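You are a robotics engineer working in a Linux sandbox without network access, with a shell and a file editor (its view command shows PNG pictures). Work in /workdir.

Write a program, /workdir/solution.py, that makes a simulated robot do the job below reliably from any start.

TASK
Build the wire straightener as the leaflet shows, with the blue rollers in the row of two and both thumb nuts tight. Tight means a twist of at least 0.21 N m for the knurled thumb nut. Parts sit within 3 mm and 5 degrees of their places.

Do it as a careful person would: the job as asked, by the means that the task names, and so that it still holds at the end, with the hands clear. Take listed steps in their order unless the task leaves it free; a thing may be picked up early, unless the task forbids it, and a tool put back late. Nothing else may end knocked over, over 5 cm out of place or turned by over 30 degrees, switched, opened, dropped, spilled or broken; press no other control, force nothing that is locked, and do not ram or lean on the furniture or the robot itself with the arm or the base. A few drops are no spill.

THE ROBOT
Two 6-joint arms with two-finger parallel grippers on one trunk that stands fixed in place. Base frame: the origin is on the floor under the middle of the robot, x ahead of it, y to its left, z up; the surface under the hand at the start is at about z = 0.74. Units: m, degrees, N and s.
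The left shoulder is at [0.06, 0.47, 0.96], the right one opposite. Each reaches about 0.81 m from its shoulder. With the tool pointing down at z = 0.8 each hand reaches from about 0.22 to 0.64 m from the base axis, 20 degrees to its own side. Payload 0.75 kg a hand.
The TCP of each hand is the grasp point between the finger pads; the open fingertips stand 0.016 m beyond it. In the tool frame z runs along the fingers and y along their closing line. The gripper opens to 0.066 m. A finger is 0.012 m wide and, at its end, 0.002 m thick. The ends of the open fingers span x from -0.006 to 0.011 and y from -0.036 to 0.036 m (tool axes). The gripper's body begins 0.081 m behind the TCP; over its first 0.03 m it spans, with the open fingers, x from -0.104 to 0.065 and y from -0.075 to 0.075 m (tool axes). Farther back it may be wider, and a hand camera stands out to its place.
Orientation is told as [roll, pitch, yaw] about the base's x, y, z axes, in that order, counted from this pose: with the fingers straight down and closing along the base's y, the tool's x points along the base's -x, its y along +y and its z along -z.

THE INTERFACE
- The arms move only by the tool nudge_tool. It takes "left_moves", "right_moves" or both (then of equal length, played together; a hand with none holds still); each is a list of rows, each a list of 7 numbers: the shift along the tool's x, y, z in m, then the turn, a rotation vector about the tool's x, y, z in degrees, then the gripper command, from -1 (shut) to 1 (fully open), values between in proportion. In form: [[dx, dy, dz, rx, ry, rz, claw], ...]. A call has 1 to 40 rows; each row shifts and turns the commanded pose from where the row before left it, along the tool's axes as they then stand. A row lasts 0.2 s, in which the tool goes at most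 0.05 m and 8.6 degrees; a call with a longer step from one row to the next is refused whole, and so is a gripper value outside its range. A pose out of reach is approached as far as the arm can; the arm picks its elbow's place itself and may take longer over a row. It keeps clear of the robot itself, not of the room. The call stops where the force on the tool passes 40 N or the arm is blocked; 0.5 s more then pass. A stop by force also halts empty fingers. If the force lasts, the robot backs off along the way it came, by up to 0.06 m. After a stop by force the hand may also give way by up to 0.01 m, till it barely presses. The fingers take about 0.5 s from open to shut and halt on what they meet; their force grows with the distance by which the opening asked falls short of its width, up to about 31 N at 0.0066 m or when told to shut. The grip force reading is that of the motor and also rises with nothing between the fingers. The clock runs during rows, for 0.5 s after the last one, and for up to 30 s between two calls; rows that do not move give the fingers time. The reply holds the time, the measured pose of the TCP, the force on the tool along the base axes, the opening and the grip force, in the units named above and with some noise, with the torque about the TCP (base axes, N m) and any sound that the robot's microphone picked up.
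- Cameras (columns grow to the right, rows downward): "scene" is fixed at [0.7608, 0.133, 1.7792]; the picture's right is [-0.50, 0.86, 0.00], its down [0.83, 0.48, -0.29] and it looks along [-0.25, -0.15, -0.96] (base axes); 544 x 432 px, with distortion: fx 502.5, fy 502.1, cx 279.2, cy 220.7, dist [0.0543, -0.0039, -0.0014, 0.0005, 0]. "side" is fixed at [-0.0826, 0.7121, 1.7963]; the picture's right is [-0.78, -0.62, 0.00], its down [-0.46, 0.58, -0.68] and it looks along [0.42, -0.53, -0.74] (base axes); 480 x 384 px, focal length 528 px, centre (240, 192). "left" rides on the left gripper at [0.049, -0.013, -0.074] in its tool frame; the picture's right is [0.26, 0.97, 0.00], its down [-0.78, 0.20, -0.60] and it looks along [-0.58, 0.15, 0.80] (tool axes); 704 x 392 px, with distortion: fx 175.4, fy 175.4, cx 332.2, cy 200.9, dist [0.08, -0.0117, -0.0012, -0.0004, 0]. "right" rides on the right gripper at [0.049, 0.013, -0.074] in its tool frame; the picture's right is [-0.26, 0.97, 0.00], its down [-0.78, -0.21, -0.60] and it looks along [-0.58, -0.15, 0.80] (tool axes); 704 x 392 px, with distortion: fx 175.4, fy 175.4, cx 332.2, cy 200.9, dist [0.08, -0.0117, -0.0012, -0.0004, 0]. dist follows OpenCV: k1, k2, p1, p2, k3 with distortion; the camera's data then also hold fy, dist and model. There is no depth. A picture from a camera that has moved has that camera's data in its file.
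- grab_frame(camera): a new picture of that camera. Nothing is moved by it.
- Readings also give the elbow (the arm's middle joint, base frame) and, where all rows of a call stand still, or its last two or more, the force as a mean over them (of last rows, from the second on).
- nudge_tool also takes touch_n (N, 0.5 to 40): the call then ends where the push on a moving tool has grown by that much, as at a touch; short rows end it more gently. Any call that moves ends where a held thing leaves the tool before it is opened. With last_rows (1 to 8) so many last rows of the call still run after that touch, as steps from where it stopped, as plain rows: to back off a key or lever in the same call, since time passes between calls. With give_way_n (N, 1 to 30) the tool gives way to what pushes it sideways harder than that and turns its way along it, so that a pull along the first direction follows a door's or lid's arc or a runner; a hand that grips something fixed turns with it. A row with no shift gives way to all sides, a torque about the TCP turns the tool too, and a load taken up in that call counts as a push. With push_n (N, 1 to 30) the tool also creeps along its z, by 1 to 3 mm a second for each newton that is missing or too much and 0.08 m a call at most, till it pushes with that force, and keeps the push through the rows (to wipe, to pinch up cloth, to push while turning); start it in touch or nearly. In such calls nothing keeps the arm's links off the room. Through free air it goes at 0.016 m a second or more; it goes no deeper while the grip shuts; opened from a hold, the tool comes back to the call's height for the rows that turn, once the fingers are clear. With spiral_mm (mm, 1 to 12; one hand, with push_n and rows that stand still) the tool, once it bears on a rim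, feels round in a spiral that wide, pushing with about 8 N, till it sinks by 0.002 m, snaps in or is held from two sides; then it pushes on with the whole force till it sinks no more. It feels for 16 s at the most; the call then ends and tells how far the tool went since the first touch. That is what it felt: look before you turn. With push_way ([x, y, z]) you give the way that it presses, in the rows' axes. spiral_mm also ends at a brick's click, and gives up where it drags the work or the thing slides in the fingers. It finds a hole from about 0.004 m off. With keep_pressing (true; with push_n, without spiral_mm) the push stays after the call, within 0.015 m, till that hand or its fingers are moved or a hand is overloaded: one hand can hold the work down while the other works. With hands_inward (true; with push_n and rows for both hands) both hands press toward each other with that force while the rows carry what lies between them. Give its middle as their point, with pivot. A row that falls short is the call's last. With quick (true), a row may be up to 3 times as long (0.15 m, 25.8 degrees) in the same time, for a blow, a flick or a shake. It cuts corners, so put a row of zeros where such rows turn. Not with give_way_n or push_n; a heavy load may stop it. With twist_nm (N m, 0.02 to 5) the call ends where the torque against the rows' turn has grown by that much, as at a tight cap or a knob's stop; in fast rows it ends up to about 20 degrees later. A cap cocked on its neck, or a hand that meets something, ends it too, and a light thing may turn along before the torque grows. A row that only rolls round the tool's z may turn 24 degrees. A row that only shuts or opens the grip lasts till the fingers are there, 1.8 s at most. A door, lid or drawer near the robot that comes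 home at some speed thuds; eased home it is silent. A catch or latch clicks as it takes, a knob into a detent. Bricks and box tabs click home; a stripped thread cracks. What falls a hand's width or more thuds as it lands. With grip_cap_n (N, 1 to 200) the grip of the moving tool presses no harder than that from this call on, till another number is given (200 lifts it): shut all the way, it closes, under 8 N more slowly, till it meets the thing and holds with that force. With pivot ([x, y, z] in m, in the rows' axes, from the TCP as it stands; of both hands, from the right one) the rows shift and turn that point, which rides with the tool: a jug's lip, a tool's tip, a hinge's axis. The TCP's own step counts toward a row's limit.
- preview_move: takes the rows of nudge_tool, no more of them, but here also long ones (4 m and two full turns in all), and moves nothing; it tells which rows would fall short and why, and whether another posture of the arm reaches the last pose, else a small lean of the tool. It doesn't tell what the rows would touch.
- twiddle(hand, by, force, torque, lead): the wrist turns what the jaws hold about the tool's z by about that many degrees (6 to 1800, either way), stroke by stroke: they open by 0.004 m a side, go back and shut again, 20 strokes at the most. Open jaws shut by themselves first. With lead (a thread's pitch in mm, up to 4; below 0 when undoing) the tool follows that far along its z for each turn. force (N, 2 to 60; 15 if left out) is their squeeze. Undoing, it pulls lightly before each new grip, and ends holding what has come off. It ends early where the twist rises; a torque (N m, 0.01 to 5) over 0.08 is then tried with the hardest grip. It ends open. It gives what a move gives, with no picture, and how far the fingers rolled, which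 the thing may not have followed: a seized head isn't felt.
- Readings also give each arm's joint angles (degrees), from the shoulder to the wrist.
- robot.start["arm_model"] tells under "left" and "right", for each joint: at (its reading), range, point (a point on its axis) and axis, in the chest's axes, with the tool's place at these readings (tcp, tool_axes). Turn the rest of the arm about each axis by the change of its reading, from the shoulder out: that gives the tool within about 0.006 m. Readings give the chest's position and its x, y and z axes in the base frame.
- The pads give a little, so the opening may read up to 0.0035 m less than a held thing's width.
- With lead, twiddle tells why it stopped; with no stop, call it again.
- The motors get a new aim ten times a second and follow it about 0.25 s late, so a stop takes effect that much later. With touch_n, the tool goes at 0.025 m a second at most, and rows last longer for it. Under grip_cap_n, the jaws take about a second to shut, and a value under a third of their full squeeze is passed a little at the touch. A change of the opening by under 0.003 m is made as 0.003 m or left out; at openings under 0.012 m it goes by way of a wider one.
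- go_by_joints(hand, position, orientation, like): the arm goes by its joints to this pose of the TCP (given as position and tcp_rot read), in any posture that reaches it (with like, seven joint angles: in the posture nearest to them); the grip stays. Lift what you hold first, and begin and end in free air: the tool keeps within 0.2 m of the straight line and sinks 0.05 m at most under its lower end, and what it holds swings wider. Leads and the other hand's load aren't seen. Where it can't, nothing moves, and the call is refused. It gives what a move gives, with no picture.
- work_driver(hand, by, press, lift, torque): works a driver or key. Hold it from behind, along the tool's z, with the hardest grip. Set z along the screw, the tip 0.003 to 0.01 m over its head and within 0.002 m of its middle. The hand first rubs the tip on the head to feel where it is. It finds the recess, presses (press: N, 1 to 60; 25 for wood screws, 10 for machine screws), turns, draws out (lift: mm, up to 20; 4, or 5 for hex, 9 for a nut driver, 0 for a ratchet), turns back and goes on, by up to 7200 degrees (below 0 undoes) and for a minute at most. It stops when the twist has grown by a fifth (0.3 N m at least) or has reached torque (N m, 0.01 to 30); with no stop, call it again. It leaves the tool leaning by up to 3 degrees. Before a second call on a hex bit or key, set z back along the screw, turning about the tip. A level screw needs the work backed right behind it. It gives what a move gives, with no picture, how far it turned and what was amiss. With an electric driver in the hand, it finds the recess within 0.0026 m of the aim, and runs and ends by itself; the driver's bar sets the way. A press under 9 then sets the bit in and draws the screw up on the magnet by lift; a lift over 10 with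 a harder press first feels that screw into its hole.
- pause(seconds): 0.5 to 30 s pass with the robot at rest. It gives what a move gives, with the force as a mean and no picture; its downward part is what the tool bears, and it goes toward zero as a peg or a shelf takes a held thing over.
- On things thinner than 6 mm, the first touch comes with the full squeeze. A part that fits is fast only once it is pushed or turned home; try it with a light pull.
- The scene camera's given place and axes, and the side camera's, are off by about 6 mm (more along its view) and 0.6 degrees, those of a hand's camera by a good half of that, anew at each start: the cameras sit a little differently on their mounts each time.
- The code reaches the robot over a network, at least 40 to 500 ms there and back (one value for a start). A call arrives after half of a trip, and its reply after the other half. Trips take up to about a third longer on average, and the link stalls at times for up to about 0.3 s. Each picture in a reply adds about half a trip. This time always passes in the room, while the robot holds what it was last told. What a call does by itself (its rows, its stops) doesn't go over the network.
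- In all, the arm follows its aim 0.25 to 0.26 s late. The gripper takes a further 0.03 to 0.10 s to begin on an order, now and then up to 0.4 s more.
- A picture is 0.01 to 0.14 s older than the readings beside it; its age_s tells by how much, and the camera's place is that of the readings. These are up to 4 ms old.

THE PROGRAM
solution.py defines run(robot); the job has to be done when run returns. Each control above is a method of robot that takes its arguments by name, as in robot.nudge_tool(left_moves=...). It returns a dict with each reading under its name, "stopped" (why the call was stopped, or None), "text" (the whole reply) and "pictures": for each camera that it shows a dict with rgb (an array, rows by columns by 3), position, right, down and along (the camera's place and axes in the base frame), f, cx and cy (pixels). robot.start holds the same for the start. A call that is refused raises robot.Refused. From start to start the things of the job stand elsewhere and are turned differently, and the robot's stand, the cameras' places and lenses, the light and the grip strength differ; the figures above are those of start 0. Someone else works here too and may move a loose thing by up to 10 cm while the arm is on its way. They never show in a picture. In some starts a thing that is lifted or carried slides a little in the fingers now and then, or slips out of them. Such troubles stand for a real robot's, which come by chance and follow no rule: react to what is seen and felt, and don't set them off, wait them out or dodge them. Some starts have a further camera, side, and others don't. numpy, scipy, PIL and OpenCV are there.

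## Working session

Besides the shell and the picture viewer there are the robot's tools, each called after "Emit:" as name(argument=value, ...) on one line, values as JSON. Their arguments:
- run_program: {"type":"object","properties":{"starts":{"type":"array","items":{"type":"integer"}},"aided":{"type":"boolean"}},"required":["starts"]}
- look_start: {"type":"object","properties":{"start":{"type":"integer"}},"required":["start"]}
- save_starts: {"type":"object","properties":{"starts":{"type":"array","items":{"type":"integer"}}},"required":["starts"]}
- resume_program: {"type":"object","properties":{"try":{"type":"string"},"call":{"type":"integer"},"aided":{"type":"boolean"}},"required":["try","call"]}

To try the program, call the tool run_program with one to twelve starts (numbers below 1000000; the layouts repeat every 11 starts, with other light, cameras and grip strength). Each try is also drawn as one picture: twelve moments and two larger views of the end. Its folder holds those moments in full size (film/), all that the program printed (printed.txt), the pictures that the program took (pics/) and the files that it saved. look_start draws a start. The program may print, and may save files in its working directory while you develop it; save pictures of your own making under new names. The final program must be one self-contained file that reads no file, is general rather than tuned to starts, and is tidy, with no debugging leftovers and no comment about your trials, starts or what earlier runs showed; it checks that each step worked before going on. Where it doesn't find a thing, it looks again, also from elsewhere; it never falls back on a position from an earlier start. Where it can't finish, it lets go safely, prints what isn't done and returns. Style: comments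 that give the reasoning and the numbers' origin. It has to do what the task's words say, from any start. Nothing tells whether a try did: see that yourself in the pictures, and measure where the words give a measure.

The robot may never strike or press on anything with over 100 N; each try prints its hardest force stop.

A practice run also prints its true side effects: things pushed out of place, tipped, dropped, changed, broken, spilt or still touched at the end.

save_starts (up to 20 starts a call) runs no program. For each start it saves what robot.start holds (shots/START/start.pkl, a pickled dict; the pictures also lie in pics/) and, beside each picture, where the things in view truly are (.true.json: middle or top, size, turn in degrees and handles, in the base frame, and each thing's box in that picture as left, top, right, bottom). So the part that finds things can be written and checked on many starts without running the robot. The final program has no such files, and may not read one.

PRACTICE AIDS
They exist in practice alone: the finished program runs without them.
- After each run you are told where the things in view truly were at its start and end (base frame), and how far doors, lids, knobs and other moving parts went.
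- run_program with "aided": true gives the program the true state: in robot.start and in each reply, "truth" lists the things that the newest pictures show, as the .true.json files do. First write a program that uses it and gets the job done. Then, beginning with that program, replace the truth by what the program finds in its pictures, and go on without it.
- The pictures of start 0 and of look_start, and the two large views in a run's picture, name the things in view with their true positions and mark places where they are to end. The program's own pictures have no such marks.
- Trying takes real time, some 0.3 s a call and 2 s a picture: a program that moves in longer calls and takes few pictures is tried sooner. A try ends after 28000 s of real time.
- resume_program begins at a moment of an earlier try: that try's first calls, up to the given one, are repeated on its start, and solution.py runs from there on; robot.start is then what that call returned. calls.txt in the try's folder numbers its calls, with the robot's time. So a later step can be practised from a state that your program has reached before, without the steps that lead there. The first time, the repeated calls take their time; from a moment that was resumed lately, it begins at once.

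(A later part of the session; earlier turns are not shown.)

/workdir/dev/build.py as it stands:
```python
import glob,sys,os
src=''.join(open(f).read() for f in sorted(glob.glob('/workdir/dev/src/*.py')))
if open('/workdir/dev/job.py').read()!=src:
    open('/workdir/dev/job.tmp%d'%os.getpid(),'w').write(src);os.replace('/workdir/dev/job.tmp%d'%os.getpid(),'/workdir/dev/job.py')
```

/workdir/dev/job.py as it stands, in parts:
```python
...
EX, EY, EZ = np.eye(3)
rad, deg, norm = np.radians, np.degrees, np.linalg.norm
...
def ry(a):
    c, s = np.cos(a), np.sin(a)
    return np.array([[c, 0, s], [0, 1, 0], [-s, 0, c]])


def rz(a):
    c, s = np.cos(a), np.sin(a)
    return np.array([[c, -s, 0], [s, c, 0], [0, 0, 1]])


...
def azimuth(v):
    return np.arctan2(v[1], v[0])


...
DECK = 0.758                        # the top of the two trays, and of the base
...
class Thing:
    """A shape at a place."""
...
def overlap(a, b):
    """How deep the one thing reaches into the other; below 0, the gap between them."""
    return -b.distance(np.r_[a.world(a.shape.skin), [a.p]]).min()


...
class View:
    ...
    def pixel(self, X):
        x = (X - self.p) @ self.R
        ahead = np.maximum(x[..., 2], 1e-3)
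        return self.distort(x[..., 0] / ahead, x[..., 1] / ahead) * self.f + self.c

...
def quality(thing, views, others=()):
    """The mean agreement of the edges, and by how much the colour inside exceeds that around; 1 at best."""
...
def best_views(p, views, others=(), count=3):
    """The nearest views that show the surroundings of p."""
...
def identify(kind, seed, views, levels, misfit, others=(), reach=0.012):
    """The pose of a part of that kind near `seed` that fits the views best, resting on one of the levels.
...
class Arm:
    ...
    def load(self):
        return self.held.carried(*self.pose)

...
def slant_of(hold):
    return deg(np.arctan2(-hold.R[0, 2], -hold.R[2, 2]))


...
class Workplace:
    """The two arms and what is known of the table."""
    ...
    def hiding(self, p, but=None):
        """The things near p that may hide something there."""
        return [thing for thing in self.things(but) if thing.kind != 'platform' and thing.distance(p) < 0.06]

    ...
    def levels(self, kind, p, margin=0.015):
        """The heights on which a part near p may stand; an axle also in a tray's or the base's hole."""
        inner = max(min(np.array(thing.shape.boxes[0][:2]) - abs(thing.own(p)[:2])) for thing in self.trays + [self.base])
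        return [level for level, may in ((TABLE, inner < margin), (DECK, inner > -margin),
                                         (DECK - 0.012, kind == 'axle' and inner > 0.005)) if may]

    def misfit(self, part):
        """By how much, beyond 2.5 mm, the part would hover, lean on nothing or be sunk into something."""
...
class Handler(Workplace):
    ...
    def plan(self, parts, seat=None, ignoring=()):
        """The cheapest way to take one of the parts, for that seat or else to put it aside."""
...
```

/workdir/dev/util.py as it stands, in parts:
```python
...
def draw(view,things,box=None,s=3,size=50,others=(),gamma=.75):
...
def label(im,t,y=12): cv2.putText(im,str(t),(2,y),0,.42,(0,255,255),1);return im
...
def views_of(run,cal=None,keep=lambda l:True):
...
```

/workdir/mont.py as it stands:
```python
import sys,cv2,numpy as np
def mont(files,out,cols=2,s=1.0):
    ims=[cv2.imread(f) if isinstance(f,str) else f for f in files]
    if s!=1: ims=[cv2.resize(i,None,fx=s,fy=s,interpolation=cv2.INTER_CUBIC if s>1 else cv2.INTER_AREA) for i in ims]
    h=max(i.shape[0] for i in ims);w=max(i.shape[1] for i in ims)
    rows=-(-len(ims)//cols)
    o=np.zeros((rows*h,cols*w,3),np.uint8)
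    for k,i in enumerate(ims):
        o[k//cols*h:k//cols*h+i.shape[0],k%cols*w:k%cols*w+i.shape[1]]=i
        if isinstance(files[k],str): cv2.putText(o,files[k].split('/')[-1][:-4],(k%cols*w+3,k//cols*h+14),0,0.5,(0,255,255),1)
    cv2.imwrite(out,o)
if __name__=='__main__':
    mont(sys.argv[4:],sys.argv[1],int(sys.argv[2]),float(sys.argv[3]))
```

```bash
cd /workdir/dev; grep ' part axle' ../runs/024_start37/notes.txt | awk '{gsub(/[][]/," ")} ($6-652)^2+($7-189)^2<40^2' | cut -c1-120; cat > t1.py <<'E'
from util import *
run='024_start37'
V=views_of(run,keep=lambda l:l['side']=='left' and (l['n']<76 or 263<l['n']<360))
P=np.array([.652,.189,.751])
V=sorted(V,key=lambda v:norm(v.p-P))[:12]
ims=[]
for v in V:
    u=v.pixel(P).astype(int); im=draw(v,[],box=tuple(np.r_[u-50,u+50]),s=3)
    ims.append(label(im,v.n))
cv2.imwrite('/workdir/v/a.png',np.vstack([np.hstack(ims[i:i+4]) for i in (0,4,8)]))
E
python3 t1.py
```

```text
76 t117 part axle False  654.7 186.4 749.1  94 0.68
288 t548 part axle False  657.3 186.6 749.   89 0.59
329 t616 part axle False  658.1 186.7 749.6  86 0.59
394 t718 part axle False  657.3 186.8 748.9  90 0.58
467 t841 part axle False  656.5 186.8 748.5  93 0.58
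532 t942 part axle False  657.4 186.9 748.8  90 0.58
597 t1043 part axle False  656.9 186.8 748.8  90 0.59
647 t1124 part axle False  658.  187.2 751.1  75 0.64
712 t1226 part axle False  658.1 186.9 749.6  86 0.57
762 t1306 part axle False  658.1 187.3 751.1  75 0.64
803 t1378 part axle False  658.1 187.  749.2  88 0.57
853 t1458 part axle False  658.2 187.4 751.2  75 0.66
918 t1560 part axle False  657.6 187.2 748.5  93 0.58
968 t1640 part axle False  658.4 187.4 750.9  77 0.64
1018 t1719 part axle False  657.2 186.2 748.5  93 0.53
```

View /workdir/v/a.png

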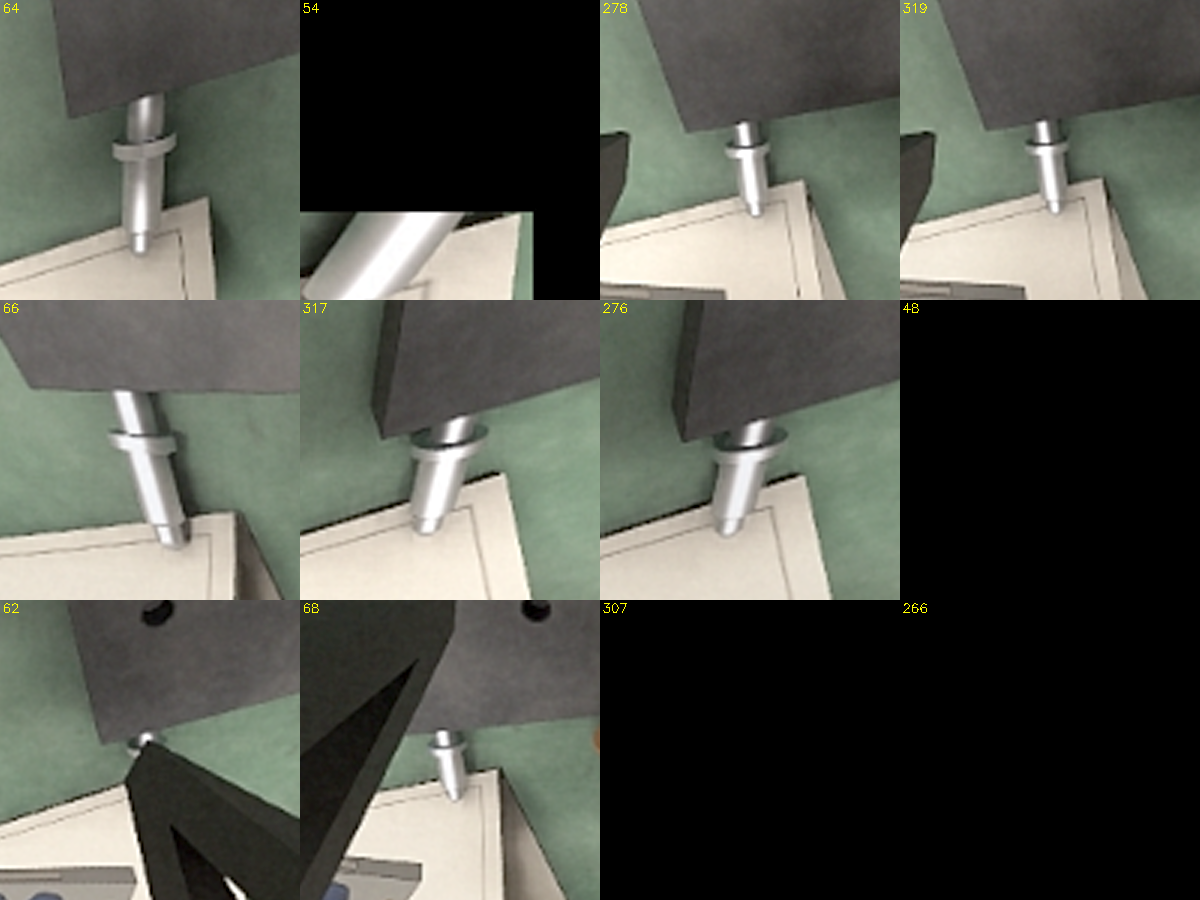

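```bash
cd /workdir; cat dev/src/d_vision.py
```

```text
# ============================================================================ pictures

def sample(image, u, outside=0.0):
    """The image's values at the pixels u (any shape, last axis column and row)."""
    flat = np.asarray(u, np.float32).reshape(-1, u.shape[-2], 2)
    got = cv2.remap(image, flat, None, cv2.INTER_LINEAR, borderValue=(outside,) * 4)
    return got.reshape(u.shape[:-1] + image.shape[2:])


def blur(image, sigma):
    return cv2.GaussianBlur(image, (0, 0), sigma)


STRETCH = np.float32([1.7, 1.7, 1.4])      # steel on the mat differs by little more than its colour
COLOURED = ('axle', 'bush', 'white', 'blue', 'nut', 'plate')


class View:
    """A picture with its camera. For a hand camera, `place` puts it where the calibration has it."""

    def __init__(self, picture, side=None, gap=None):
        U, _, V = np.linalg.svd(np.array([picture[k] for k in ('right', 'down', 'along')], float).T)
        self.rgb, self.p, self.R = np.asarray(picture['rgb']), np.array(picture['position'], float), U @ V
        self.f = np.array([picture['f'], picture.get('fy', picture['f'])], float)
        self.c = np.array([picture['cx'], picture['cy']], float)
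        self.lens = np.array(picture.get('dist', np.zeros(5)), float)
        self.side, self.gap = side, gap
        self.greys = []                             # the trays and the base
        self.blanks = []                            # things whose colours say nothing about a part
        if side:
            self.rgb = self.rgb[:290]               # below that there are only the fingers
            R = self.R @ MOUNT[side][1].T
            self.q = joints_for(side, self.p - R @ MOUNT[side][0], R)

    def place(self, cal):
        self.tool = cal.tool(self.side, self.q)
        self.p, self.R = cal.camera(self.side, self.q)
        self.greys = [cal.mark(name) for name in cal.MARKS]
        return self

    def distort(self, a, b):
        k1, k2, p1, p2, k3 = self.lens
        r = np.minimum(a * a + b * b, 5.5)          # the lens model folds back beyond the picture's corners
        gain = 1 + r * (k1 + r * (k2 + r * k3)) + 2 * p1 * b + 2 * p2 * a
        return np.stack([a * gain + p2 * r, b * gain + p1 * r], -1)

    def pixel(self, X):
        x = (X - self.p) @ self.R
        ahead = np.maximum(x[..., 2], 1e-3)
        return self.distort(x[..., 0] / ahead, x[..., 1] / ahead) * self.f + self.c

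    def moves(self, X, origin):
        """The pixels of X, and how they move with a shift of X and a turn about `origin`."""
        u = self.pixel(X)
        shift = (self.pixel(X[:, None] + 1e-5 * np.eye(3)) - u[:, None]).transpose(0, 2, 1) / 1e-5
        return u, np.concatenate([shift, np.cross((X - origin)[:, None], shift)], 2)

    @property
    @lru_cache(8)
    def log(self):
        """Log red and log blue over green, and log brightness, so that an edge in shadow is as
        strong as one in the light; all three scaled by STRETCH."""
        mix = np.float32([[1, 0, 1 / 3], [-1, -1, 1 / 3], [0, 1, 1 / 3]]) * STRETCH
        return np.log(blur(self.rgb.astype(np.float32), 0.7) + 16) @ mix

    @cached_property
    def free(self):
        """1 where the fingers don't hide the scene."""
        mask = np.ones(self.rgb.shape[:2], np.uint8)
        for side in (-1, 1) if self.side else ():
            corners = finger(self.gap, side)
            for k in range(len(corners) - 1):
                u = self.pixel(corners[k:k + 2].reshape(-1, 3) @ self.tool[1].T + self.tool[0])
                cv2.fillConvexPoly(mask, cv2.convexHull(u.clip(-5000, 5000).astype(np.int32)), 0)
        return cv2.erode(mask, np.ones((5, 5), np.uint8), borderValue=0)

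    def tint(self):
        """Log red and log blue over green, and log brightness, balanced on the green mat.

        Whatever the light, grey lies 0.19 and 0.15 above the mat in the first two.
        """
        red, blue, light = np.moveaxis(self.log / STRETCH, 2, 0)
        mat = (red + blue < -0.2) & (red < -0.03) & (blue < 0) & (light > 4.2)
        if mat.sum() < 500:
            return red - 0.03, blue + 0.05, light - 4.8
        return red - np.median(red[mat]) - 0.18, blue - np.median(blue[mat]) - 0.14, light - np.median(light[mat])

    @property
    @lru_cache(5)
    def grain(self):
        """The edges' directions as doubled angles, of length 1 wherever an edge stands out of the noise."""
        gx, gy = cv2.Sobel(self.log, -1, 1, 0, scale=1 / 8), cv2.Sobel(self.log, -1, 0, 1, scale=1 / 8)
        xx, yy, xy = (gx * gx).sum(2), (gy * gy).sum(2), (gx * gy).sum(2)
        return np.dstack([xx - yy, 2 * xy]) * (self.free / (xx + yy + 0.04 ** 2))[..., None]

    def contrast(self):
        """The tint less that of the background: a wide median, which keeps the trays' edges."""
        small = cv2.resize(self.log, None, fx=0.25, fy=0.25, interpolation=cv2.INTER_AREA)
        hidden = cv2.resize(np.float32(self.free), small.shape[1::-1], interpolation=cv2.INTER_AREA) < 0.9
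        own, small = self.log / STRETCH, np.clip(small / STRETCH * [170, 170, 80] + [128, 128, -210], 0, 255)
        small[hidden] = 255 * (np.indices(hidden.shape).sum(0) % 2)[hidden, None]       # no weight in a median
        around = cv2.resize(np.float32(cv2.medianBlur(np.uint8(small + 0.5), 23)), own.shape[1::-1])
        return np.moveaxis(own - (around - np.float32([128, 128, -210])) / np.float32([170, 170, 80]), 2, 0)

    @lru_cache(20)
    def likeness(self, kind):
        """From -1 to 1: how much each pixel has the colour of that kind of thing."""
        red, blue, light = self.tint()
        if kind == 'blue':
            tests = [ramp(blue - red, 0.2, 0.35)]
        elif kind == 'plate':
            tests = [ramp(red, 0.45, 0.6), ramp(red + blue, 0.25, 0.4)]
        elif kind == 'bush':
            tests = [ramp(red, 0.08, 0.16), ramp(red - blue, 0.2, 0.35), ramp(red + blue, 0.45, 0.3)]
        elif kind == 'cloth':
            tests = [ramp(red, -0.07, -0.02), ramp(-blue, 0.3, 0.45), ramp(red + blue, -0.05, -0.15)]
        elif kind == 'nut':
            tests = [ramp(red, -0.07, -0.02), ramp(red, 0.28, 0.2), ramp(-blue, 0.1, 0.2), ramp(red + blue, 0.0, -0.1)]
        elif kind == 'mat':
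            tests = [ramp(-red, 0.08, 0.13), ramp(-blue, 0.03, 0.08)]
        else:
            # Steel and white plastic are grey: that stands out on the mat, and their shine does on a tray.
            redder, bluer, lighter = self.contrast()
            tests = [ramp(np.maximum(-red, -blue), 0.14, 0.08), ramp(abs(red - blue), 0.2, 0.12)]
            if kind == 'white':
                tests += [ramp(lighter, 0.15, 0.35), ramp(light, -0.1, 0.1)]
            else:
                on_mat = np.min([ramp(redder + bluer, 0.12, 0.22), ramp(lighter, -0.7, -0.4), 1 - 2 * self.showing(self.greys)], 0)
                tests += [np.maximum(on_mat, ramp(lighter, 0.15, 0.35))]
        like = np.float32(np.min(tests, 0))
        if kind in ('nut', 'bush'):
            like[(light > 0.45) & (like < 0)] = 0                     # a glare has no colour
        return like * self.free * (1 - self.showing(self.blanks) if self.blanks and kind in COLOURED else 1)

    def showing(self, things):
        """1 where the picture has one of these things, give or take 2 mm."""
        rows, columns = self.rgb.shape[:2]
        u = lattice(np.arange(1.5, columns, 4), np.arange(1.5, rows, 4)).transpose(1, 0, 2)
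        x = cv2.undistortPoints(((u - self.c) / self.f).reshape(-1, 1, 2), np.eye(3), self.lens).reshape(u.shape)
        rays = np.dstack([x, np.ones(u.shape[:2])]) @ self.R.T
        hit = np.zeros(u.shape[:2], np.float32)
        for thing in things:
            hit[thing.shape.depth(thing.own(self.p), rays @ thing.R, shrink=-0.002) < np.inf] = 1
        return cv2.resize(hit, None, fx=4, fy=4)[:rows, :columns]

    @lru_cache(6)
    def layers(self, kind, sigma):
        """Edge directions and colour likeness in one image, blurred for a search in coarse steps."""
        colour = self.likeness(kind) if kind in COLOURED else np.zeros_like(self.grain[..., 0])
        return blur(np.dstack([self.grain * max(1.0, sigma / 1.5), colour]), sigma)


def visible_edges(thing, view, others=()):
    X, T = thing.shape.edges(thing.own(view.p))
    X, T = thing.world(X), T @ thing.R.T
    shown = sample(view.free, view.pixel(X)) > 0.5 if len(X) else np.zeros(0, bool)
    for other in others:
        shown &= other.depth(view.p, X - view.p) > 0.99
        if thing.kind == 'tray':        # its edges are faint, and easily mistaken for a neighbour's
            shown &= other.distance(X) > 0.012
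    return X[shown], T[shown]


def fit_edges(thing, views, prior, spans, others=(), start=np.zeros(6)):
    """Pull the thing's edges onto the nearest edges in the views, looking `spans` pixels to each side.

    `prior` is the covariance of its pose. Gives the shift and turn, their covariance, and the
    numbers of edge points that were met and that should show.
    """
    x, weight = start.copy(), np.linalg.inv(prior)
    for span in spans:
        now, steps, rows = thing.nudged(x), np.arange(-span - 1, span + 1.01, 0.5), [np.zeros((0, 8))]
        for view in views:
            X, T = visible_edges(now, view, others)
            if len(X) == 0:
                continue
            u, J = view.moves(X, now.p)
            along = np.einsum('nij,nj->ni', J[..., :3], T)
            normal = unit(along[:, ::-1] * [1, -1])
            profile = sample(view.log, u[:, None] + steps[:, None] * normal[:, None])
            slope, t, i = norm(profile[:, 2:] - profile[:, :-2], axis=2), steps[1:-1], np.arange(len(u))
            before, here, after = slope[:, :-2], slope[:, 1:-1], slope[:, 2:]
            peaks = np.minimum(here, 0.25) * (here >= before) * (here >= after) * np.exp(-0.5 * (t[1:-1] / span) ** 2)
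            k = peaks.argmax(1)
            a, b, c = before[i, k], here[i, k], after[i, k]
            offset = t[k + 1] + 0.25 * (a - c) / np.minimum(a - 2 * b + c, -1e-6)
            # An edge counts by its contrast, and only if it runs the way the model's does.
            grain = sample(view.grain, u + offset.clip(-span, span)[:, None] * normal)
            fits = grain[:, 0] * (normal[:, 0] ** 2 - normal[:, 1] ** 2) + grain[:, 1] * 2 * normal.prod(1)
            trust = (peaks[i, k] > 0) * ramp(fits, 0.2, 0.7).clip(0)
            rows.append(np.c_[np.einsum('ni,nij->nj', normal, J), np.where(trust > 0, offset, 0), trust])
        rows = np.concatenate(rows)
        J, offset, trust, step = rows[:, :6], rows[:, 6], rows[:, 7], np.zeros(6)
        for scale in np.geomspace(span, max(span / 4, 0.6), 5):
            w = trust / 0.6 ** 2 / (1 + ((offset - J @ step) / scale) ** 2) ** 2
            H = J.T @ (J * w[:, None]) + weight
            step = np.linalg.solve(H, J.T @ (w * offset) - weight @ x)
        x += step
    return x, np.linalg.inv(H), (trust * (abs(offset - J @ step) < 1)).sum(), len(offset)


def template(thing, view, others=(), cells=17):
    """Pixels on the thing's edges, on its faces and just around it, how they move with it,
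    the edges' doubled directions and the weights of the colours."""
    X, T = visible_edges(thing, view, others)
    steps = np.linspace(-1, 1, cells) * (thing.shape.radius + 0.004)
    rays = thing.p - view.p + lattice(steps, steps) @ np.linalg.svd((thing.p - view.p)[None])[2][1:]
    depth = thing.depth(view.p, rays)
    faces = depth < np.inf
    halo = (cv2.dilate(np.uint8(faces), np.ones((1 + cells // 12 * 2,) * 2, np.uint8)) > 0) & ~faces
    depth[~faces] = 1
    Y = view.p + rays * depth[..., None]
    own = thing.own(Y)
    for x, y, _, _, r in thing.shape.holes:
        faces &= np.hypot(own[..., 0] - x, own[..., 1] - y) > r
    for other in others:
        clear = other.depth(view.p, rays) > np.where(halo, 0.9, depth)
        faces, halo = faces & clear, halo & clear
    u, J = view.moves(np.r_[X, Y[faces], Y[halo]], thing.p)
    a, b = unit(np.einsum('nij,nj->ni', J[:len(X), :, :3], T)).T
    colours = np.r_[np.ones(faces.sum()), np.full(halo.sum(), -0.5)] * 4 / cells ** 2
    return u, J, np.float32(np.c_[b * b - a * a, -2 * a * b]), np.float32(colours)


def agreement(view, kind, sigma, u, directions):
    """For a template at the pixels u: how well each edge point is met, and the colour's likeness at the others."""
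    seen, count = sample(view.layers(kind, sigma), u), len(directions)
    return np.maximum(seen[..., :count, 0] * directions[:, 0] + seen[..., :count, 1] * directions[:, 1], 0), seen[..., count:, 2]


def match(thing, views, moves, sigma, others=(), cells=17):
    """How well the views show the thing after each of the small `moves` (shift, turn)."""
    score = np.zeros(len(moves))
    for view in views:
        u, J, directions, colours = template(thing, view, others, cells)
        if len(u):
            moved = (moves @ J.reshape(-1, 6).T).reshape(len(moves), -1, 2) + u
            edges, like = agreement(view, thing.kind, sigma, moved, directions)
            # Any clutter meets a quarter of an edge.
            score += (edges - 0.25).sum(1) * thing.shape.step / (6 * thing.shape.radius) + like @ colours
    return score / len(views)


def quality(thing, views, others=()):
    """The mean agreement of the edges, and by how much the colour inside exceeds that around; 1 at best."""
    got, most = np.zeros(3), np.full(3, 1e-9)
    for view in views:
        u, _, directions, colours = template(thing, view, others, 29)
        if len(u):
            edges, like = agreement(view, thing.kind, 0.6, u, directions)
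            free, faces = sample(view.free, u)[len(edges):], colours > 0
            got += edges.sum(), like[faces].sum(), like[~faces].sum()
            most += len(edges), free[faces].sum(), free[~faces].sum()
    edges, inside, around = got / most
    return edges, (inside - around) / 2


def locate(thing, views, prior, others=()):
    """fit_edges from the best of many random moves, where `prior` is too wide for the edges alone."""
    draws = np.random.default_rng(0).multivariate_normal(np.zeros(6), prior, 1500)
    scatter = max(np.median(norm(view.moves(thing.world(thing.shape.skin[::7]), thing.p)[1] @ draws[:20].T, axis=1))
                  for view in views)
    starts, spans = [np.zeros(6)], [3, 2, 2]
    if scatter > 2:
        sigma = 1.5 if scatter < 8 else 3.0
        scores = np.concatenate([match(thing, views, part, sigma, others) for part in np.split(1.3 * draws, 3)])
        starts += list(1.3 * draws[np.argsort(-scores)[:2 if scatter < 8 else 6]])
        spans = [4, 3, 2, 2] if scatter < 8 else [8, 6, 4, 3, 2, 2]
    weight = np.linalg.inv(prior)
    fits = [fit_edges(thing, views, prior, spans, others, x) for x in starts]
    return max(fits, key=lambda fit: fit[2] - fit[0] @ weight @ fit[0] / 2)


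# ============================================================================ finding things

CELL = 0.003
TOP = lattice(np.arange(0.19, 0.85, CELL), np.arange(-0.66, 0.66, CELL), [0.0])[:, :, 0]     # the table in cells


def best_place(patches, yaws, allowed=True):
    """Where a pattern fits best. A patch is a map and its rectangles (x0, x1, y0, y1, weight)."""
    best = (-np.inf,)
    reach = np.arange(-75, 76) * CELL
    for yaw in rad(yaws):
        x, y = np.moveaxis(lattice(reach, reach) @ rz(yaw)[:2, :2], -1, 0)
        score = 0
        for image, *rectangles in patches:
            inside = [((x0 < x) & (x < x1) & (y0 < y) & (y < y1), w) for x0, x1, y0, y1, w in rectangles]
            kernel = sum(mask * w / mask.sum() for mask, w in inside)
            score = score + cv2.filter2D(image, -1, kernel.astype(np.float32), borderType=cv2.BORDER_CONSTANT)
        score = np.where(allowed, score, -9)
        k = np.unravel_index(score.argmax(), score.shape)
        best = max(best, (score[k], yaw, k), key=lambda entry: entry[0])
    return best[0], TOP[best[2]], rz(best[1])


def framed(a, b, rim=0.015):
    """Rectangles that weigh the mean inside half sizes a, b against the mean of a rim around."""
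    share = a * b / ((a + rim) * (b + rim) - a * b)
    return (-a, a, -b, b, 1 + share), (-a - rim, a + rim, -b - rim, b + rim, -1 - share)


def mosaic(views, image_of, z, hiding=()):
    """The mean of the views' images on the level z, from above; 0 where none shows it."""
    total, weights = 0, 1e-3
    for view in views:
        rays = TOP + z * EZ - view.p
        u = view.pixel(view.p + rays)
        weight = sample(view.free, u) * (norm(rays, axis=2) < 0.3 if view.side else True)
        for thing in hiding:
            weight[weight > 0] = thing.depth(view.p, rays[weight > 0]) > 1
        total, weights = total + weight * sample(np.float32(image_of(view)), u), weights + weight
    return np.float32(total / weights)


def right_way_round(thing, views, others=()):
    """The base and the plate look the same after half a turn, but for their holes."""
    return max((thing, thing.at(thing.p, thing.R @ rz(np.pi))), key=lambda either: quality(either, views, others)[0])


def find_base(views, trays, hiding):
    """The base is neither mat nor tray, and mostly the brightest thing on the table."""
    bare = np.min([tray.distance(TOP + DECK * EZ) for tray in trays], 0) > 0.003
    solid = mosaic(views, lambda view: np.minimum(-view.likeness('mat'), ramp(view.tint()[2], -0.6, 0.4)), DECK, hiding)
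    bright = mosaic(views, lambda view: ramp(view.tint()[2], 0.2, 0.4), DECK, hiding)
    image = np.where(bare, np.minimum(solid, (solid + bright) / 2), -1)
    score, p, R = best_place([(image, *framed(.108, .038))], range(0, 180, 4), (abs(TOP[..., 1]) < 0.27) & (TOP[..., 0] < 0.7))
    return Thing('base', p + DECK * EZ, R).scored(score / 2)


def find_plate(views, hiding, z=PLATE_ON_BATTENS):
    red = mosaic(views, lambda view: view.likeness('plate'), z, hiding)
    score, p, R = best_place([(red, *framed(.108, .026))], range(0, 180, 4), TOP[..., 0] < 0.7)
    return Thing('plate', p + z * EZ, R).scored(score / 2)


def find_leaflet(views):
    """The leaflet leans back by 28 degrees; its lower edge is where paper meets mat."""
    solid = mosaic(views, lambda view: -view.likeness('mat'), TABLE)
    paper = np.minimum(solid, mosaic(views, lambda view: ramp(view.tint()[2], -0.3, -0.1), TABLE))
    ends = (0, .012, -.25, -.21, -.2), (0, .012, .21, .25, -.2)
    score, p, R = best_place([(paper, (0, .012, -.21, .21, .7), (0, .05, -.19, .19, .3)),
                              (solid, (-.02, 0, -.21, .21, -.6), *ends)], range(-30, 31, 2), TOP[..., 0] > 0.6)
    return Thing('leaflet', p + TABLE * EZ, R @ ry(rad(28))).scored(score / 2)


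def find_tray(views, side, hiding):
    solid = mosaic(views, lambda view: -view.likeness('mat'), DECK, hiding)
    dark = np.minimum(solid, mosaic(views, lambda view: ramp(view.tint()[2], 0.3, 0.1), DECK, hiding))
    score, p, R = best_place([(dark, (-.1, .1, -.13, .13, 1)), (solid, *framed(.1, .13))], range(-20, 21, 2),
                             (-SIGN[side] * TOP[..., 1] > 0.1) & (TOP[..., 0] > 0.32))
    return Thing('tray', p + DECK * EZ, R).scored(score / 3)


def find_cloth(views, hiding):
    """Whatever is yellow over more than a nut's width, as a heap up to 45 mm high; a list of one or none."""
    yellow = np.uint8(blur(mosaic(views, lambda view: view.likeness('cloth'), DECK, hiding), 1.5) > 0) * (TOP[..., 1] < 0)
    core = cv2.morphologyEx(yellow, cv2.MORPH_OPEN, np.ones((13, 13), np.uint8))
    for _ in range(12):                 # take in its corners again
        core = cv2.dilate(core, None) & yellow
    inward = cv2.distanceTransform(core, cv2.DIST_L2, 3)[::4, ::4] * CELL
    heap, heights = TOP[::4, ::4][inward > 0], np.minimum(0.012 + 1.5 * inward[inward > 0], 0.045)
    if len(heap) == 0:
        return []
    middle = heap.mean(0)
    shape = Shape([(x, y, 0, height, .009) for (x, y, _), height in zip(heap - middle, heights)], step=0.02)
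    return [Thing('cloth', middle + TABLE * EZ, shape=shape)]


def seeds(kind, views, open_ground):
    """Places where the views agree on a spot of that kind's colour, best first."""
    radius = {'axle': 0.007, 'bush': 0.01}.get(kind, 0.016)
    away = norm(lattice(*[np.arange(-12, 13) * CELL] * 2), axis=2)
    disc, ring = away < radius, (away > SHAPES[kind].radius + 0.003) & (away < SHAPES[kind].radius + 0.012)
    votes = [mosaic(views, lambda view: 0.5 + blur(view.likeness(kind), 1.5) / 2, z) for z in (0.748, 0.757, 0.768)]
    vote = cv2.filter2D(np.dstack(votes), -1, np.float32(disc / disc.sum() - 0.8 * ring / ring.sum())).max(2) * open_ground
    peaks = (vote > 0.15) & (vote >= cv2.dilate(vote, np.ones((9, 9), np.uint8)))
    return TOP[peaks][np.argsort(-vote[peaks])]


def best_views(p, views, others=(), count=3):
    """The nearest views that show the surroundings of p."""
    X = p + lattice(*[[-0.012, 0.012]] * 2, [0.0]).reshape(-1, 3)

    def worth(view):
        shown = sample(view.free, view.pixel(X)) > 0
        for other in others:
            shown &= other.depth(view.p, X - view.p) > 0.9
        return shown.mean() ** 2 / norm(view.p - p)

    return [view for view in sorted(views, key=worth, reverse=True)[:count] if worth(view) > 1.5]


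# The tilts (degrees) at which a part rests on a flat top, and those at which it may lean on an edge.
RESTING = {'axle': (0, 99), 'bush': (0, 100, 180), 'white': (0, 90), 'blue': (0, 90), 'nut': (0, 90, 180)}
LEANING = {'axle': (30, 55, 75, 120), 'bush': (30, 60, 130), 'white': (20, 42, 65), 'blue': (20, 42, 65), 'nut': (25, 55, 135)}
SYMMETRIC = ('white', 'blue')


def identify(kind, seed, views, levels, misfit, others=(), reach=0.012):
    """The pose of a part of that kind near `seed` that fits the views best, resting on one of the levels.

    `misfit` tells by how many metres a pose goes against gravity or into other things.
    """
    steps = np.linspace(-reach, reach, 11)
    moves = np.pad(lattice(steps, steps).reshape(-1, 2), ((0, 0), (0, 4)))
    fits = []
    # A pose with fewer freedoms is the likelier one at an equal fit.
    for tilts, bonus in ((RESTING[kind][:1], 0.12), (RESTING[kind][1:], 0.06), (LEANING[kind], 0)):
        guesses = []
        for level in levels:
            for tilt in tilts:
                count = 1 if tilt % 180 == 0 else int(4 + 16 * np.sin(rad(tilt)))
                for yaw in np.arange(count) * 2 * np.pi / count:
                    part = Thing(kind, seed, rz(yaw) @ ry(rad(tilt))).resting_on(level)
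                    scores = match(part, views, moves, 1.5, others)
                    guesses.append((scores.max(), part.nudged(moves[scores.argmax()])))
        for _, part in sorted(guesses, key=lambda guess: -guess[0])[:len(levels) if tilts == (0,) else 4]:
            prior = spread(0.003, 0.001, 0.5, 0.5) if part.upright else spread(0.004, 0.002, 8, 8)
            part = part.nudged(fit_edges(part, views, prior, [3, 3, 2, 2], others)[0])
            fits.append((bonus + match(part, views, np.zeros((1, 6)), 0.6, others, 29)[0] - 50 * misfit(part), part))
        part = max(fits, key=lambda fit: fit[0])[1]
        edges, colour = quality(part, views, others)
        part.score = edges + colour - 50 * misfit(part) if colour > 0.15 else 0
        if edges > 0.7 and part.score > 1.2:
            break
    return part
```

```bash
cd /workdir; F="grep -v  sight \| part \|towing\|== cp"; f(){ grep -v ' sight \| part \|towing\|== cp' runs/024_start$1/notes.txt | awk -v a=$2 -v b=$3 '($1>=a && $1<=b) || ($1=="!!" && $2>=a && $2<=b)' | cut -c1-150; echo ----; }; f 33 575 660; f 39 380 415; f 38 240 300; f 38 640 700; f 40 535 590
```

```text
581 t1182 stroke {'twist_nm': 0.23} True 5.45 [-0.9  0.9  1. ] [-0.1  0.6  1. ] 26 -0.21 34
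587 t1193 stroke {} False 31 [-0.9  0.3  0.2] [-2.1 -1.   0.3] 27 0.50 33
597 t1209 stroke {} False 32 [0.8 0.4 2.5] [-0.4 -3.1  2.2] 26 0.26 32
   !! 604 stopped in row 10 (right hand): the held thing left the tool; the commanded pose is now the measured one stopped in row 10 (right hand): the
604 t1220 stroke {} False 23 [0.1 0.9 0. ] [-5.1 -4.2 -4.7] 0.00 0.00 24
611 t1231 MISS the thumb nut was not between the fingers [461.7 -63.5 799.1]
635 t1264 base 0.35 [385. -54. 788.] 152
639 t1272 plate [371.  -37.3 789. ] 1.43 1.73
----
384 t650 plan bush [393.8 307.7 749.5] 99 True 2.98 left 63 True
386 t656 again bush [393.3 307.6 749.1] [-0.5 -0.1 -0.3] 99 0.43 0.62
390 t662 gripped 14.80 [-0.2  1.9 -2. ]
392 t668 hold 0.59 [3.8 0.2 0.9] [ 0.3  3.  -0.7]
392 t668 MISS the bush has slid in the fingers [369.3 -54.8 772. ]
395 t679 hold 0.55 [0.3 0.  0.1] [-0.3  0.7  0.6]
396 t681 aside bush [340.6 218.  749.6] 15.02 -0.52
414 t704 again blue [ 421.  -128.8  759. ] [ 0.3 -1.   0.9] 46 0.81 0.82
414 t704 plan bush [340.6 218.  749.6] 0.00 True 0.55 left 24 True
----
242 t512 seated axle [ 0.3 -0.3  0.3] 1.08 0.56 -0.20
242 t512 plan axle [572.8  32.  748. ] 99 False 24 left 135 False
248 t524 plan axle [572.6  32.5 748. ] 99 True 24 left 125 False
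250 t528 again axle [573.1  31.9 747.4] [ 0.5 -0.6 -0.5] 98 0.49 0.63
250 t528 plan axle [573.1  31.9 747.4] 98 True inf None None None
250 t528 MISS the axle is out of reach [573.1  31.9 747.4]
264 t547 again axle [573.3  32.  747.8] [0.2 0.1 0.3] 99 0.42 0.68
264 t547 plan axle [573.1  31.9 747.4] 98 False inf None None None
270 t558 plan axle [572.4  32.8 747.9] 99 True 24 left 125 False
272 t562 again axle [573.   32.3 747.7] [ 0.6 -0.5 -0.2] 98 0.51 0.62
276 t570 gripped 10.60 [ 2.2 -0.1  2.4]
278 t575 hold 0.46 [ 0.9  0.5 -0.9] [-0.   3.1 -0. ]
279 t578 aside axle [339.8 221.9 748. ] 102 0.47
282 t583 plan axle [339.8 221.9 748. ] 99 True 2.68 left -47 True
284 t592 again axle [340.  223.6 748.5] [0.2 1.7 0.5] 102 0.59 0.73
288 t600 gripped 10.60 [ 4.  -0.4 -1.4]
   !! 289 stopped in row 13 (left hand): the held thing left the tool; the commanded pose is now the measured one stopped in row 13 (left hand): the h
289 t604 MISS the axle slipped out of the fingers [268.1  71.7 832.3]
----
641 t1298 peck 17.00 [-0.2  0.2 19.2] [-1.1 -0.2  4.5]
642 t1300 down [-0.6  0.4 -0.7]
646 t1305 seated blue [-0.5 -0.7  1. ] 0.18 0.84 0.81
646 t1305 plan plate [ 662.8 -382.5  768.3] 1.02 True 9.49 right -0.00 False
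648 t1313 again plate [ 661.9 -383.1  771.4] [-0.9 -0.6  3.1] 0.54 0.92 0.93
651 t1320 gripped 52 [-0.  -0.6  1.2]
   !! 652 stopped in row 5 (right hand): the held thing left the tool; the commanded pose is now the measured one stopped in row 5 (right hand): the h
652 t1322 MISS the top plate slipped out of the fingers [ 657.9 -375.7  821.2]
669 t1346 seated plate [-0.4  0.5  0.3] 0.46 0.25 -0.00
675 t1355 seated plate [-0.  -0.4  0.3] 1.69 0.17 -0.00
681 t1367 plate [ 661.5 -384.4  768.8] 0.51 1.86
681 t1367 plan plate [ 661.5 -384.4  768.8] 0.51 True 9.21 right -0.00 False
683 t1372 again plate [ 661.6 -382.9  771.5] [0.1 1.5 2.8] 0.21 0.92 0.81
685 t1378 gripped 52 [-0.  -0.6  0.9]
687 t1386 hold 0.86 [ 0.7 -0.2  1.4] [ 1.3  0.5 -0.1]
688 t1389 aside plate [ 370.1 -290.9  743. ] 1.23 0.29
691 t1394 plan plate [ 370.1 -290.9  743. ] 0.00 False 2.28 right -0.00 True
695 t1401 plate [ 370.1 -291.3  745.2] 0.36 1.93
695 t1401 plan plate [ 370.1 -291.3  745.2] 0.36 True 1.91 right -0.00 True
697 t1406 again plate [ 369.8 -291.1  745.5] [-0.3  0.2  0.3] 0.91 0.93 0.97
----
535 t1097 peck 17.00 [ 0.1  0.1 19.4] [-0.2 -1.1  5.5]
536 t1099 down [ 0.8 -0.8 -1.3]
540 t1105 seated blue [-0.1 -0.2  0.7] 0.78 0.82 0.81
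540 t1105 plan plate [ 604.5 -330.9  769.7] 2.74 True 1.10 right -0.00 True
542 t1110 again plate [ 606.  -328.4  772.4] [1.5 2.5 2.7] 1.94 0.85 0.98
546 t1118 gripped 52 [-0.1 -1.9 -1. ]
   !! 547 stopped in row 11 (right hand): the held thing left the tool; the commanded pose is now the measured one stopped in row 11 (right hand): the
547 t1122 MISS the top plate slipped out of the fingers [ 449.3 -141.1  817.1]
564 t1144 seated plate [0.1 0.2 0. ] 0.84 0.18 -0.06
570 t1153 seated plate [-0.   0.1  0.5] 1.09 0.18 -0.06
576 t1166 plate [ 491.  -186.3  763.1] 0.83 1.88
576 t1166 plan plate [ 491.  -186.3  763.1] 0.83 True 1.97 right -0.00 True
578 t1171 again plate [ 490.8 -186.3  763.5] [-0.2  0.   0.3] 1.15 0.91 0.96
582 t1180 gripped 52 [-0.  -0.5 -1.1]
584 t1184 hold 0.80 [0.7 0.  0.5] [-1.1 -1.2 -0.4]
584 t1184 hover [-2.4 -3.1 -0.9] 1.73
590 t1197 peck 17.50 [-0.5 -0.5 18.6] [-0.4 -0.1 10.9]
----
```

```bash
cd /workdir; for s in 33 34 35 36 37 38 39 40 42 43; do n=runs/024_start$s/notes.txt; echo "$s pecks $(grep -c ' peck ' $n) grip $(grep ' stroke ' $n | head -1 | awk '{print $NF}') !! $(grep -c '!!' $n) holds<.4: $(grep ' hold ' $n | awk '$4<0.45{printf "%s:%s ",$1,$4}') tests: $(grep 'twist_nm.: 0.23' $n | awk '{printf "%s ",$6}') fin: $(grep 'stroke {}' $n | awk '{printf "%s ",$(NF-1)}')"; done; grep -h '!!' runs/024_start*/notes.txt | cut -c1-140
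```

```text
33 pecks 33 grip 33 !! 1 holds<.4:  tests: True True True True  fin: 0.50 0.26 0.00 0.41 0.25 0.24 0.32 0.29 0.16 0.32 0.25 0.37 0.30 0.18 0.34 
34 pecks 89 grip 33 !! 4 holds<.4: 245:0.22 323:0.19  tests: True True True  fin: 0.32 0.21 0.37 0.28 0.31 0.17 0.25 0.16 0.27 0.28 0.29 0.28 
35 pecks 26 grip  !! 2 holds<.4: 229:0.40 253:0.35 271:0.40 287:0.43 477:0.41  tests:  fin: 
36 pecks 31 grip 23 !! 2 holds<.4:  tests: True True False True  fin: 0.22 0.15 0.28 0.23 0.09 0.27 0.18 0.28 0.21 0.14 0.25 0.17 
37 pecks 4 grip  !! 2 holds<.4:  tests:  fin: 
38 pecks 36 grip 30 !! 4 holds<.4: 215:0.35 227:0.34 315:0.41  tests: True True True  fin: 0.26 0.28 0.31 0.32 0.25 0.21 0.33 0.23 0.20 0.32 0.25 0.33 
39 pecks 33 grip 28 !! 1 holds<.4:  tests: True True True  fin: 0.29 0.21 0.32 0.22 0.24 0.36 0.21 0.31 0.35 0.41 0.34 0.21 
40 pecks 35 grip 33 !! 3 holds<.4: 238:0.44 302:0.44  tests: True True True  fin: 0.35 0.18 0.45 0.24 0.26 0.22 0.40 0.19 0.42 0.26 0.34 0.27 
42 pecks 29 grip 23 !! 1 holds<.4:  tests: True True True  fin: 0.27 0.14 0.24 0.21 0.32 0.23 0.18 0.26 0.27 0.15 0.28 0.15 
43 pecks 39 grip 32 !! 0 holds<.4:  tests: True True True  fin: 0.39 0.28 0.35 0.30 0.26 0.40 0.28 0.23 0.44 0.26 0.23 0.34 
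   !! 604 stopped in row 10 (right hand): the held thing left the tool; the commanded pose is now the measured one stopped in row 10 (right 
   !! 84 stopped in row 4 (left hand): the arm was blocked; the commanded pose is now the measured one stops so far: 1 | stopped in row 4 (l
   !! 118 stopped in row 4 (left hand): the arm was blocked; the commanded pose is now the measured one stops so far: 2 | stopped in row 4 (
   !! 152 stopped in row 4 (left hand): the arm was blocked; the commanded pose is now the measured one stops so far: 3 | stopped in row 4 (
   !! 1115 stopped in row 10 (left hand): the held thing left the tool; the commanded pose is now the measured one stops so far: 3 | stopped
   !! 98 stopped in row 4 (left hand): the arm was blocked; the commanded pose is now the measured one stops so far: 1 | stopped in row 4 (l
   !! 132 stopped in row 4 (left hand): the arm was blocked; the commanded pose is now the measured one stops so far: 2 | stopped in row 4 (
   !! 90 stopped in row 4 (left hand): the arm was blocked; the commanded pose is now the measured one stops so far: 1 | stopped in row 4 (l
   !! 130 stopped in row 4 (right hand): the held thing left the tool; the commanded pose is now the measured one stops so far: 1 | stopped 
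   !! 109 None left hand out of reach, approached as far as the arm can: row 1 (row 1: the arm would meet the robot's body; short by 0.007 m
   !! 112 stopped in row 7 (left hand): the arm was blocked; the commanded pose is now the measured one stops so far: 1 | stopped in row 7 (
   !! 97 stopped in row 3 (right hand): the held thing left the tool; the commanded pose is now the measured one stopped in row 3 (right han
   !! 289 stopped in row 13 (left hand): the held thing left the tool; the commanded pose is now the measured one stopped in row 13 (left ha
   !! 493 stopped in row 5 (left hand): the held thing left the tool; the commanded pose is now the measured one stopped in row 5 (left hand
   !! 652 stopped in row 5 (right hand): the held thing left the tool; the commanded pose is now the measured one stopped in row 5 (right ha
   !! 91 stopped in row 4 (right hand): the held thing left the tool; the commanded pose is now the measured one stopped in row 4 (right han
   !! 93 stopped in row 3 (left hand): the held thing left the tool; the commanded pose is now the measured one stopped in row 3 (left hand)
   !! 274 stopped in row 16 (left hand): the held thing left the tool; the commanded pose is now the measured one stopped in row 16 (left ha
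   !! 547 stopped in row 11 (right hand): the held thing left the tool; the commanded pose is now the measured one stopped in row 11 (right 
   !! 101 stopped in row 4 (right hand): the held thing left the tool; the commanded pose is now the measured one stopped in row 4 (right ha
```

```bash
cd /workdir/dev; cat > t2.py <<'E'
from util import *
run='024_start37'
w=load(f'/workdir/runs/{run}/cp253.pkl');w.robot=Off;Workplace.note=lambda *a:None
for lo,hi in ((40,76),(263,289),(304,330)):
  V=views_of(run,w.cal,keep=lambda l:l['side']=='left' and lo<l['n']<hi)
  for v in V: v.blanks=w.fixtures[1:]+w.posts
  seed=np.array([.655,.187,0]);others=w.hiding(seed+DECK*EZ);near=best_views(seed+DECK*EZ,V,others)
  t0=time.time()
  for mis in (w.misfit,lambda p:0):
    p=identify('axle',seed,near,w.levels('axle',seed),mis,others)
    print([v.n for v in near],p.p*1e3,deg(p.tilt),'%.2f %.2f'%quality(p,near,others),w.misfit(p)*1e3,[(t.kind,round(overlap(p,t)*1e3,1)) for t in others],p.foot,time.time()-t0)
ims=[draw(v,[p],s=4,size=35,others=others) for v in near]+[draw(v,[w.fixtures[1]],box=tuple(np.r_[v.pixel(p.p).astype(int)-35,v.pixel(p.p).astype(int)+35]),s=4) for v in near]
cv2.imwrite('/workdir/v/a.png',np.hstack(ims))
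for s in (0,1):
    pl=w.plan([p]);print(pl.cost,pl.side,pl.hold and slant_of(pl.hold))
    p=Thing('axle',[.6555,.1875,.751],rz(azimuth(p.R[:,2]))@ry(rad(76)))
E
python3 t2.py
```

```text
[64, 66, 68] [658.2 187.  750.1] 78.03189955725983 0.39 0.33 0.0 [('leaflet', np.float64(2.0)), ('tray', np.float64(-0.3))] 0.7393230345044588 0.5865569114685059
[64, 66, 68] [658.2 187.  750.1] 78.03189955725983 0.39 0.33 0.0 [('leaflet', np.float64(2.0)), ('tray', np.float64(-0.3))] 0.7393230345044588 1.0659470558166504
[278, 276, 280] [657.3 186.6 747.7] 89.62854009281062 0.38 0.21 0.0 [('leaflet', np.float64(1.8)), ('tray', np.float64(0.4))] 0.7388292997613938 0.5364429950714111
[278, 276, 280] [657.3 186.6 747.7] 89.62854009281062 0.38 0.21 0.0 [('leaflet', np.float64(1.8)), ('tray', np.float64(0.4))] 0.7388292997613938 0.9919912815093994
[319, 317, 321] [658.1 186.7 747.8] 85.85131360555347 0.36 0.22 0.0 [('leaflet', np.float64(1.9)), ('tray', np.float64(-0.3))] 0.7382646337983731 0.590705394744873
[319, 317, 321] [658.1 186.7 747.8] 85.85131360555347 0.36 0.22 0.0 [('leaflet', np.float64(1.9)), ('tray', np.float64(-0.3))] 0.7382646337983731 1.0678982734680176
22.031900568495992 left 125.00000000000001
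16.918002483225713 left 105.00000000000001
```

View /workdir/v/a.png

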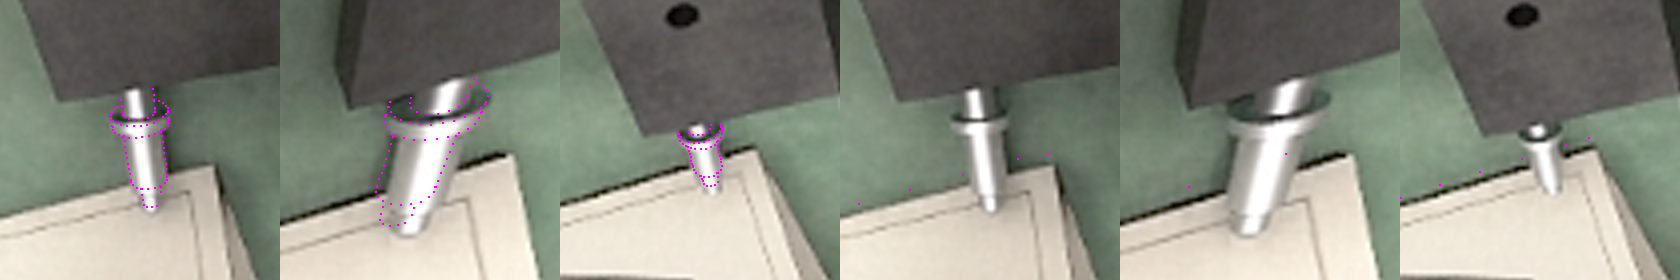

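```bash
cd /workdir/dev; cat r3.py; cat par.sh; ls ../shots | tr '\n' ' '; ls ../runs/024_start33 | grep -v '^cp' | tr '\n' ' '; cat src/a_geometry.py | sed -n 1,78p
```

```text
from util import *
def replay(s,review=True):
    run=f'015_start{s}';o=load(f'../runs/{run}/overview.pkl');w=Builder.__new__(Builder);w.__dict__.update(o.__dict__)
    w.robot=Off();w.log=[];w.note=lambda *a:w.log.append(a);w.false_finds={k:[] for k in COUNT}
    for t in w.fixtures: t.score=1;t.sure=False
    V=views_of(run,w.cal);N={v.n:v for v in V};b0=w.base.p;y0=azimuth(w.base.R[:,0])
    for n in (5,7,9,11,13): w.sight(N[n],'base',n==5)
    shift=np.r_[w.base.p-b0,0,0,0]
    w.fixtures[1:]=[t.nudged(shift) for t in w.fixtures[1:]]
    for side in SIGN: w.cal.set_mark(side,w.cal.mark(side).nudged(shift),.005,1.5)
    plate=w.plate.nudged(shift);vs=[N[n].place(w.cal) for n in (43,45)]
    for prior in (spread(0.006, 0.001, .3, 2), spread(0.002, 0.001, .3, 1)):
        plate = right_way_round(plate.nudged(locate(plate, vs, prior)[0]), vs)
    w.pq=quality(plate,vs),quality(plate.at(plate.p,plate.R@rz(np.pi)),vs)[0];w.plate=plate;plate.sure=True;w.loose=[plate]
    for v in V:
        if v.n in (48,50,52,54,56): w.sight(v,'base')
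        elif v.n>13 and not 38<v.n<46: w.sight(v,v.side)
    T={}
    for v in V:
        for t in v.truth: T[t['name'],tuple(t['centre'])]=t
    T=list(T.values());tb=[t for t in T if 'base' in t['name']][0];w.off=w.base.p-np.r_[tb['centre'][:2],DECK];w.T=[t for t in T if t is not tb];w.tb=tb
    if review: w.review({'right':[v for v in V if 13<v.n<38],'left':[v for v in V if v.n>46]})
    return w,V
if __name__=='__main__':
  import resource
  for s in map(int,sys.argv[1:]):
    t0=time.time();w,V=replay(s);T,off=w.T,w.off
    print('start',s,'%.0fs %dMB'%(time.time()-t0,resource.getrusage(0).ru_maxrss/1e3),'yaw %.0f/%s'%(deg(azimuth(w.base.R[:,0])),w.tb['yaw']),'plate',w.plate.p*1e3,'%.1f %.2f %.2f / %.2f'%(deg(w.plate.tilt),*w.pq[0],w.pq[1]),'nuts',[(t.p*1e3,round(deg(t.tilt)),"%.2f"%t.score) for t in w.loose if t.kind=='nut']);used=set()
    for part in w.loose:
        if part.kind in('nut','plate'): continue
        k=min(range(len(T)),key=lambda k:norm(T[k]['centre']+off-part.p));t=T[k];d=(part.p-t['centre']-off)*1e3;tilt=deg(part.tilt)
        ok=KIND[t['name']]==part.kind and norm(d)<10
        if ok: used.add(k)
        bad=ok and (abs(tilt-t['tilt'])>8 and abs(180-tilt-t['tilt'])>8 or part.kind in('axle','bush') and abs(tilt-t['tilt'])>8)
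        if not ok or bad or norm(d)>6 or part.score<1: print('  ',part.kind,part.p*1e3,'d%.0f'%norm(d),'%.0f/%s %.2f'%(tilt,t['tilt'] if ok else '-',part.score))
    m=[(KIND[t['name']],t['centre'],t['tilt']) for k,t in enumerate(T) if k not in used]
    if m: print('   missed',m)
    del w.note;w.robot=None
    for a in w.arms.values(): a.robot=None
    pickle.dump((0,w),open(f'../runs/015_start{s}/surveyed.pkl','wb'))
(python3 $1 11 1 13 3 26 27 > /tmp/a.txt 2>&1 &  python3 $1 6 29 8 9 10 > /tmp/b.txt 2>&1; wait); cat /tmp/a.txt /tmp/b.txt
0 1 10 11 12 13 14 15 16 17 18 19 2 20 21 22 23 24 25 26 27 28 29 3 30 4 5 6 7 8 9 calls.txt end.pkl film film.png log.pkl moves.pkl notes.txt pics printed.txt solution.py import itertools
from collections import namedtuple
from functools import cached_property, lru_cache

import cv2
import numpy as np
from scipy.spatial.transform import Rotation

cv2.setNumThreads(1)
EX, EY, EZ = np.eye(3)
rad, deg, norm = np.radians, np.degrees, np.linalg.norm


# ============================================================================ geometry

def rx(a):
    c, s = np.cos(a), np.sin(a)
    return np.array([[1, 0, 0], [0, c, -s], [0, s, c]])


def ry(a):
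    c, s = np.cos(a), np.sin(a)
    return np.array([[c, 0, s], [0, 1, 0], [-s, 0, c]])


def rz(a):
    c, s = np.cos(a), np.sin(a)
    return np.array([[c, -s, 0], [s, c, 0], [0, 0, 1]])


def turn(vector):
    return cv2.Rodrigues(np.asarray(vector, float))[0]


def turn_of(R):
    return Rotation.from_matrix(R).as_rotvec()


def unit(v):
    return v / (norm(v, axis=-1, keepdims=True) + 1e-12)


def angle_between(a, b):
    return np.arccos(np.clip(a @ b, -1, 1))


def turn_onto(a, b):
    """The shortest turn that takes the direction a to the direction b."""
    return turn(unit(np.cross(a, b)) * angle_between(a, b))


def wrap(a):
    return (a + np.pi) % (2 * np.pi) - np.pi


def heading(a):
    """Level unit vector(s) at the azimuth a."""
    return np.stack([np.cos(a), np.sin(a), np.zeros_like(a)], -1)


def azimuth(v):
    return np.arctan2(v[1], v[0])


def ramp(x, zero, one):
    """0 at `zero`, 1 at `one`, and clipped to -1 ... 1."""
    return np.clip((x - zero) / (one - zero), -1, 1)


def lattice(*axes):
    return np.stack(np.meshgrid(*axes, indexing='ij'), -1)


def spread(level, height, tilt, yaw):
    """A covariance of a pose from standard deviations in m and degrees."""
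    return np.diag(np.r_[level, level, height, rad([tilt, tilt, yaw])] ** 2)
```

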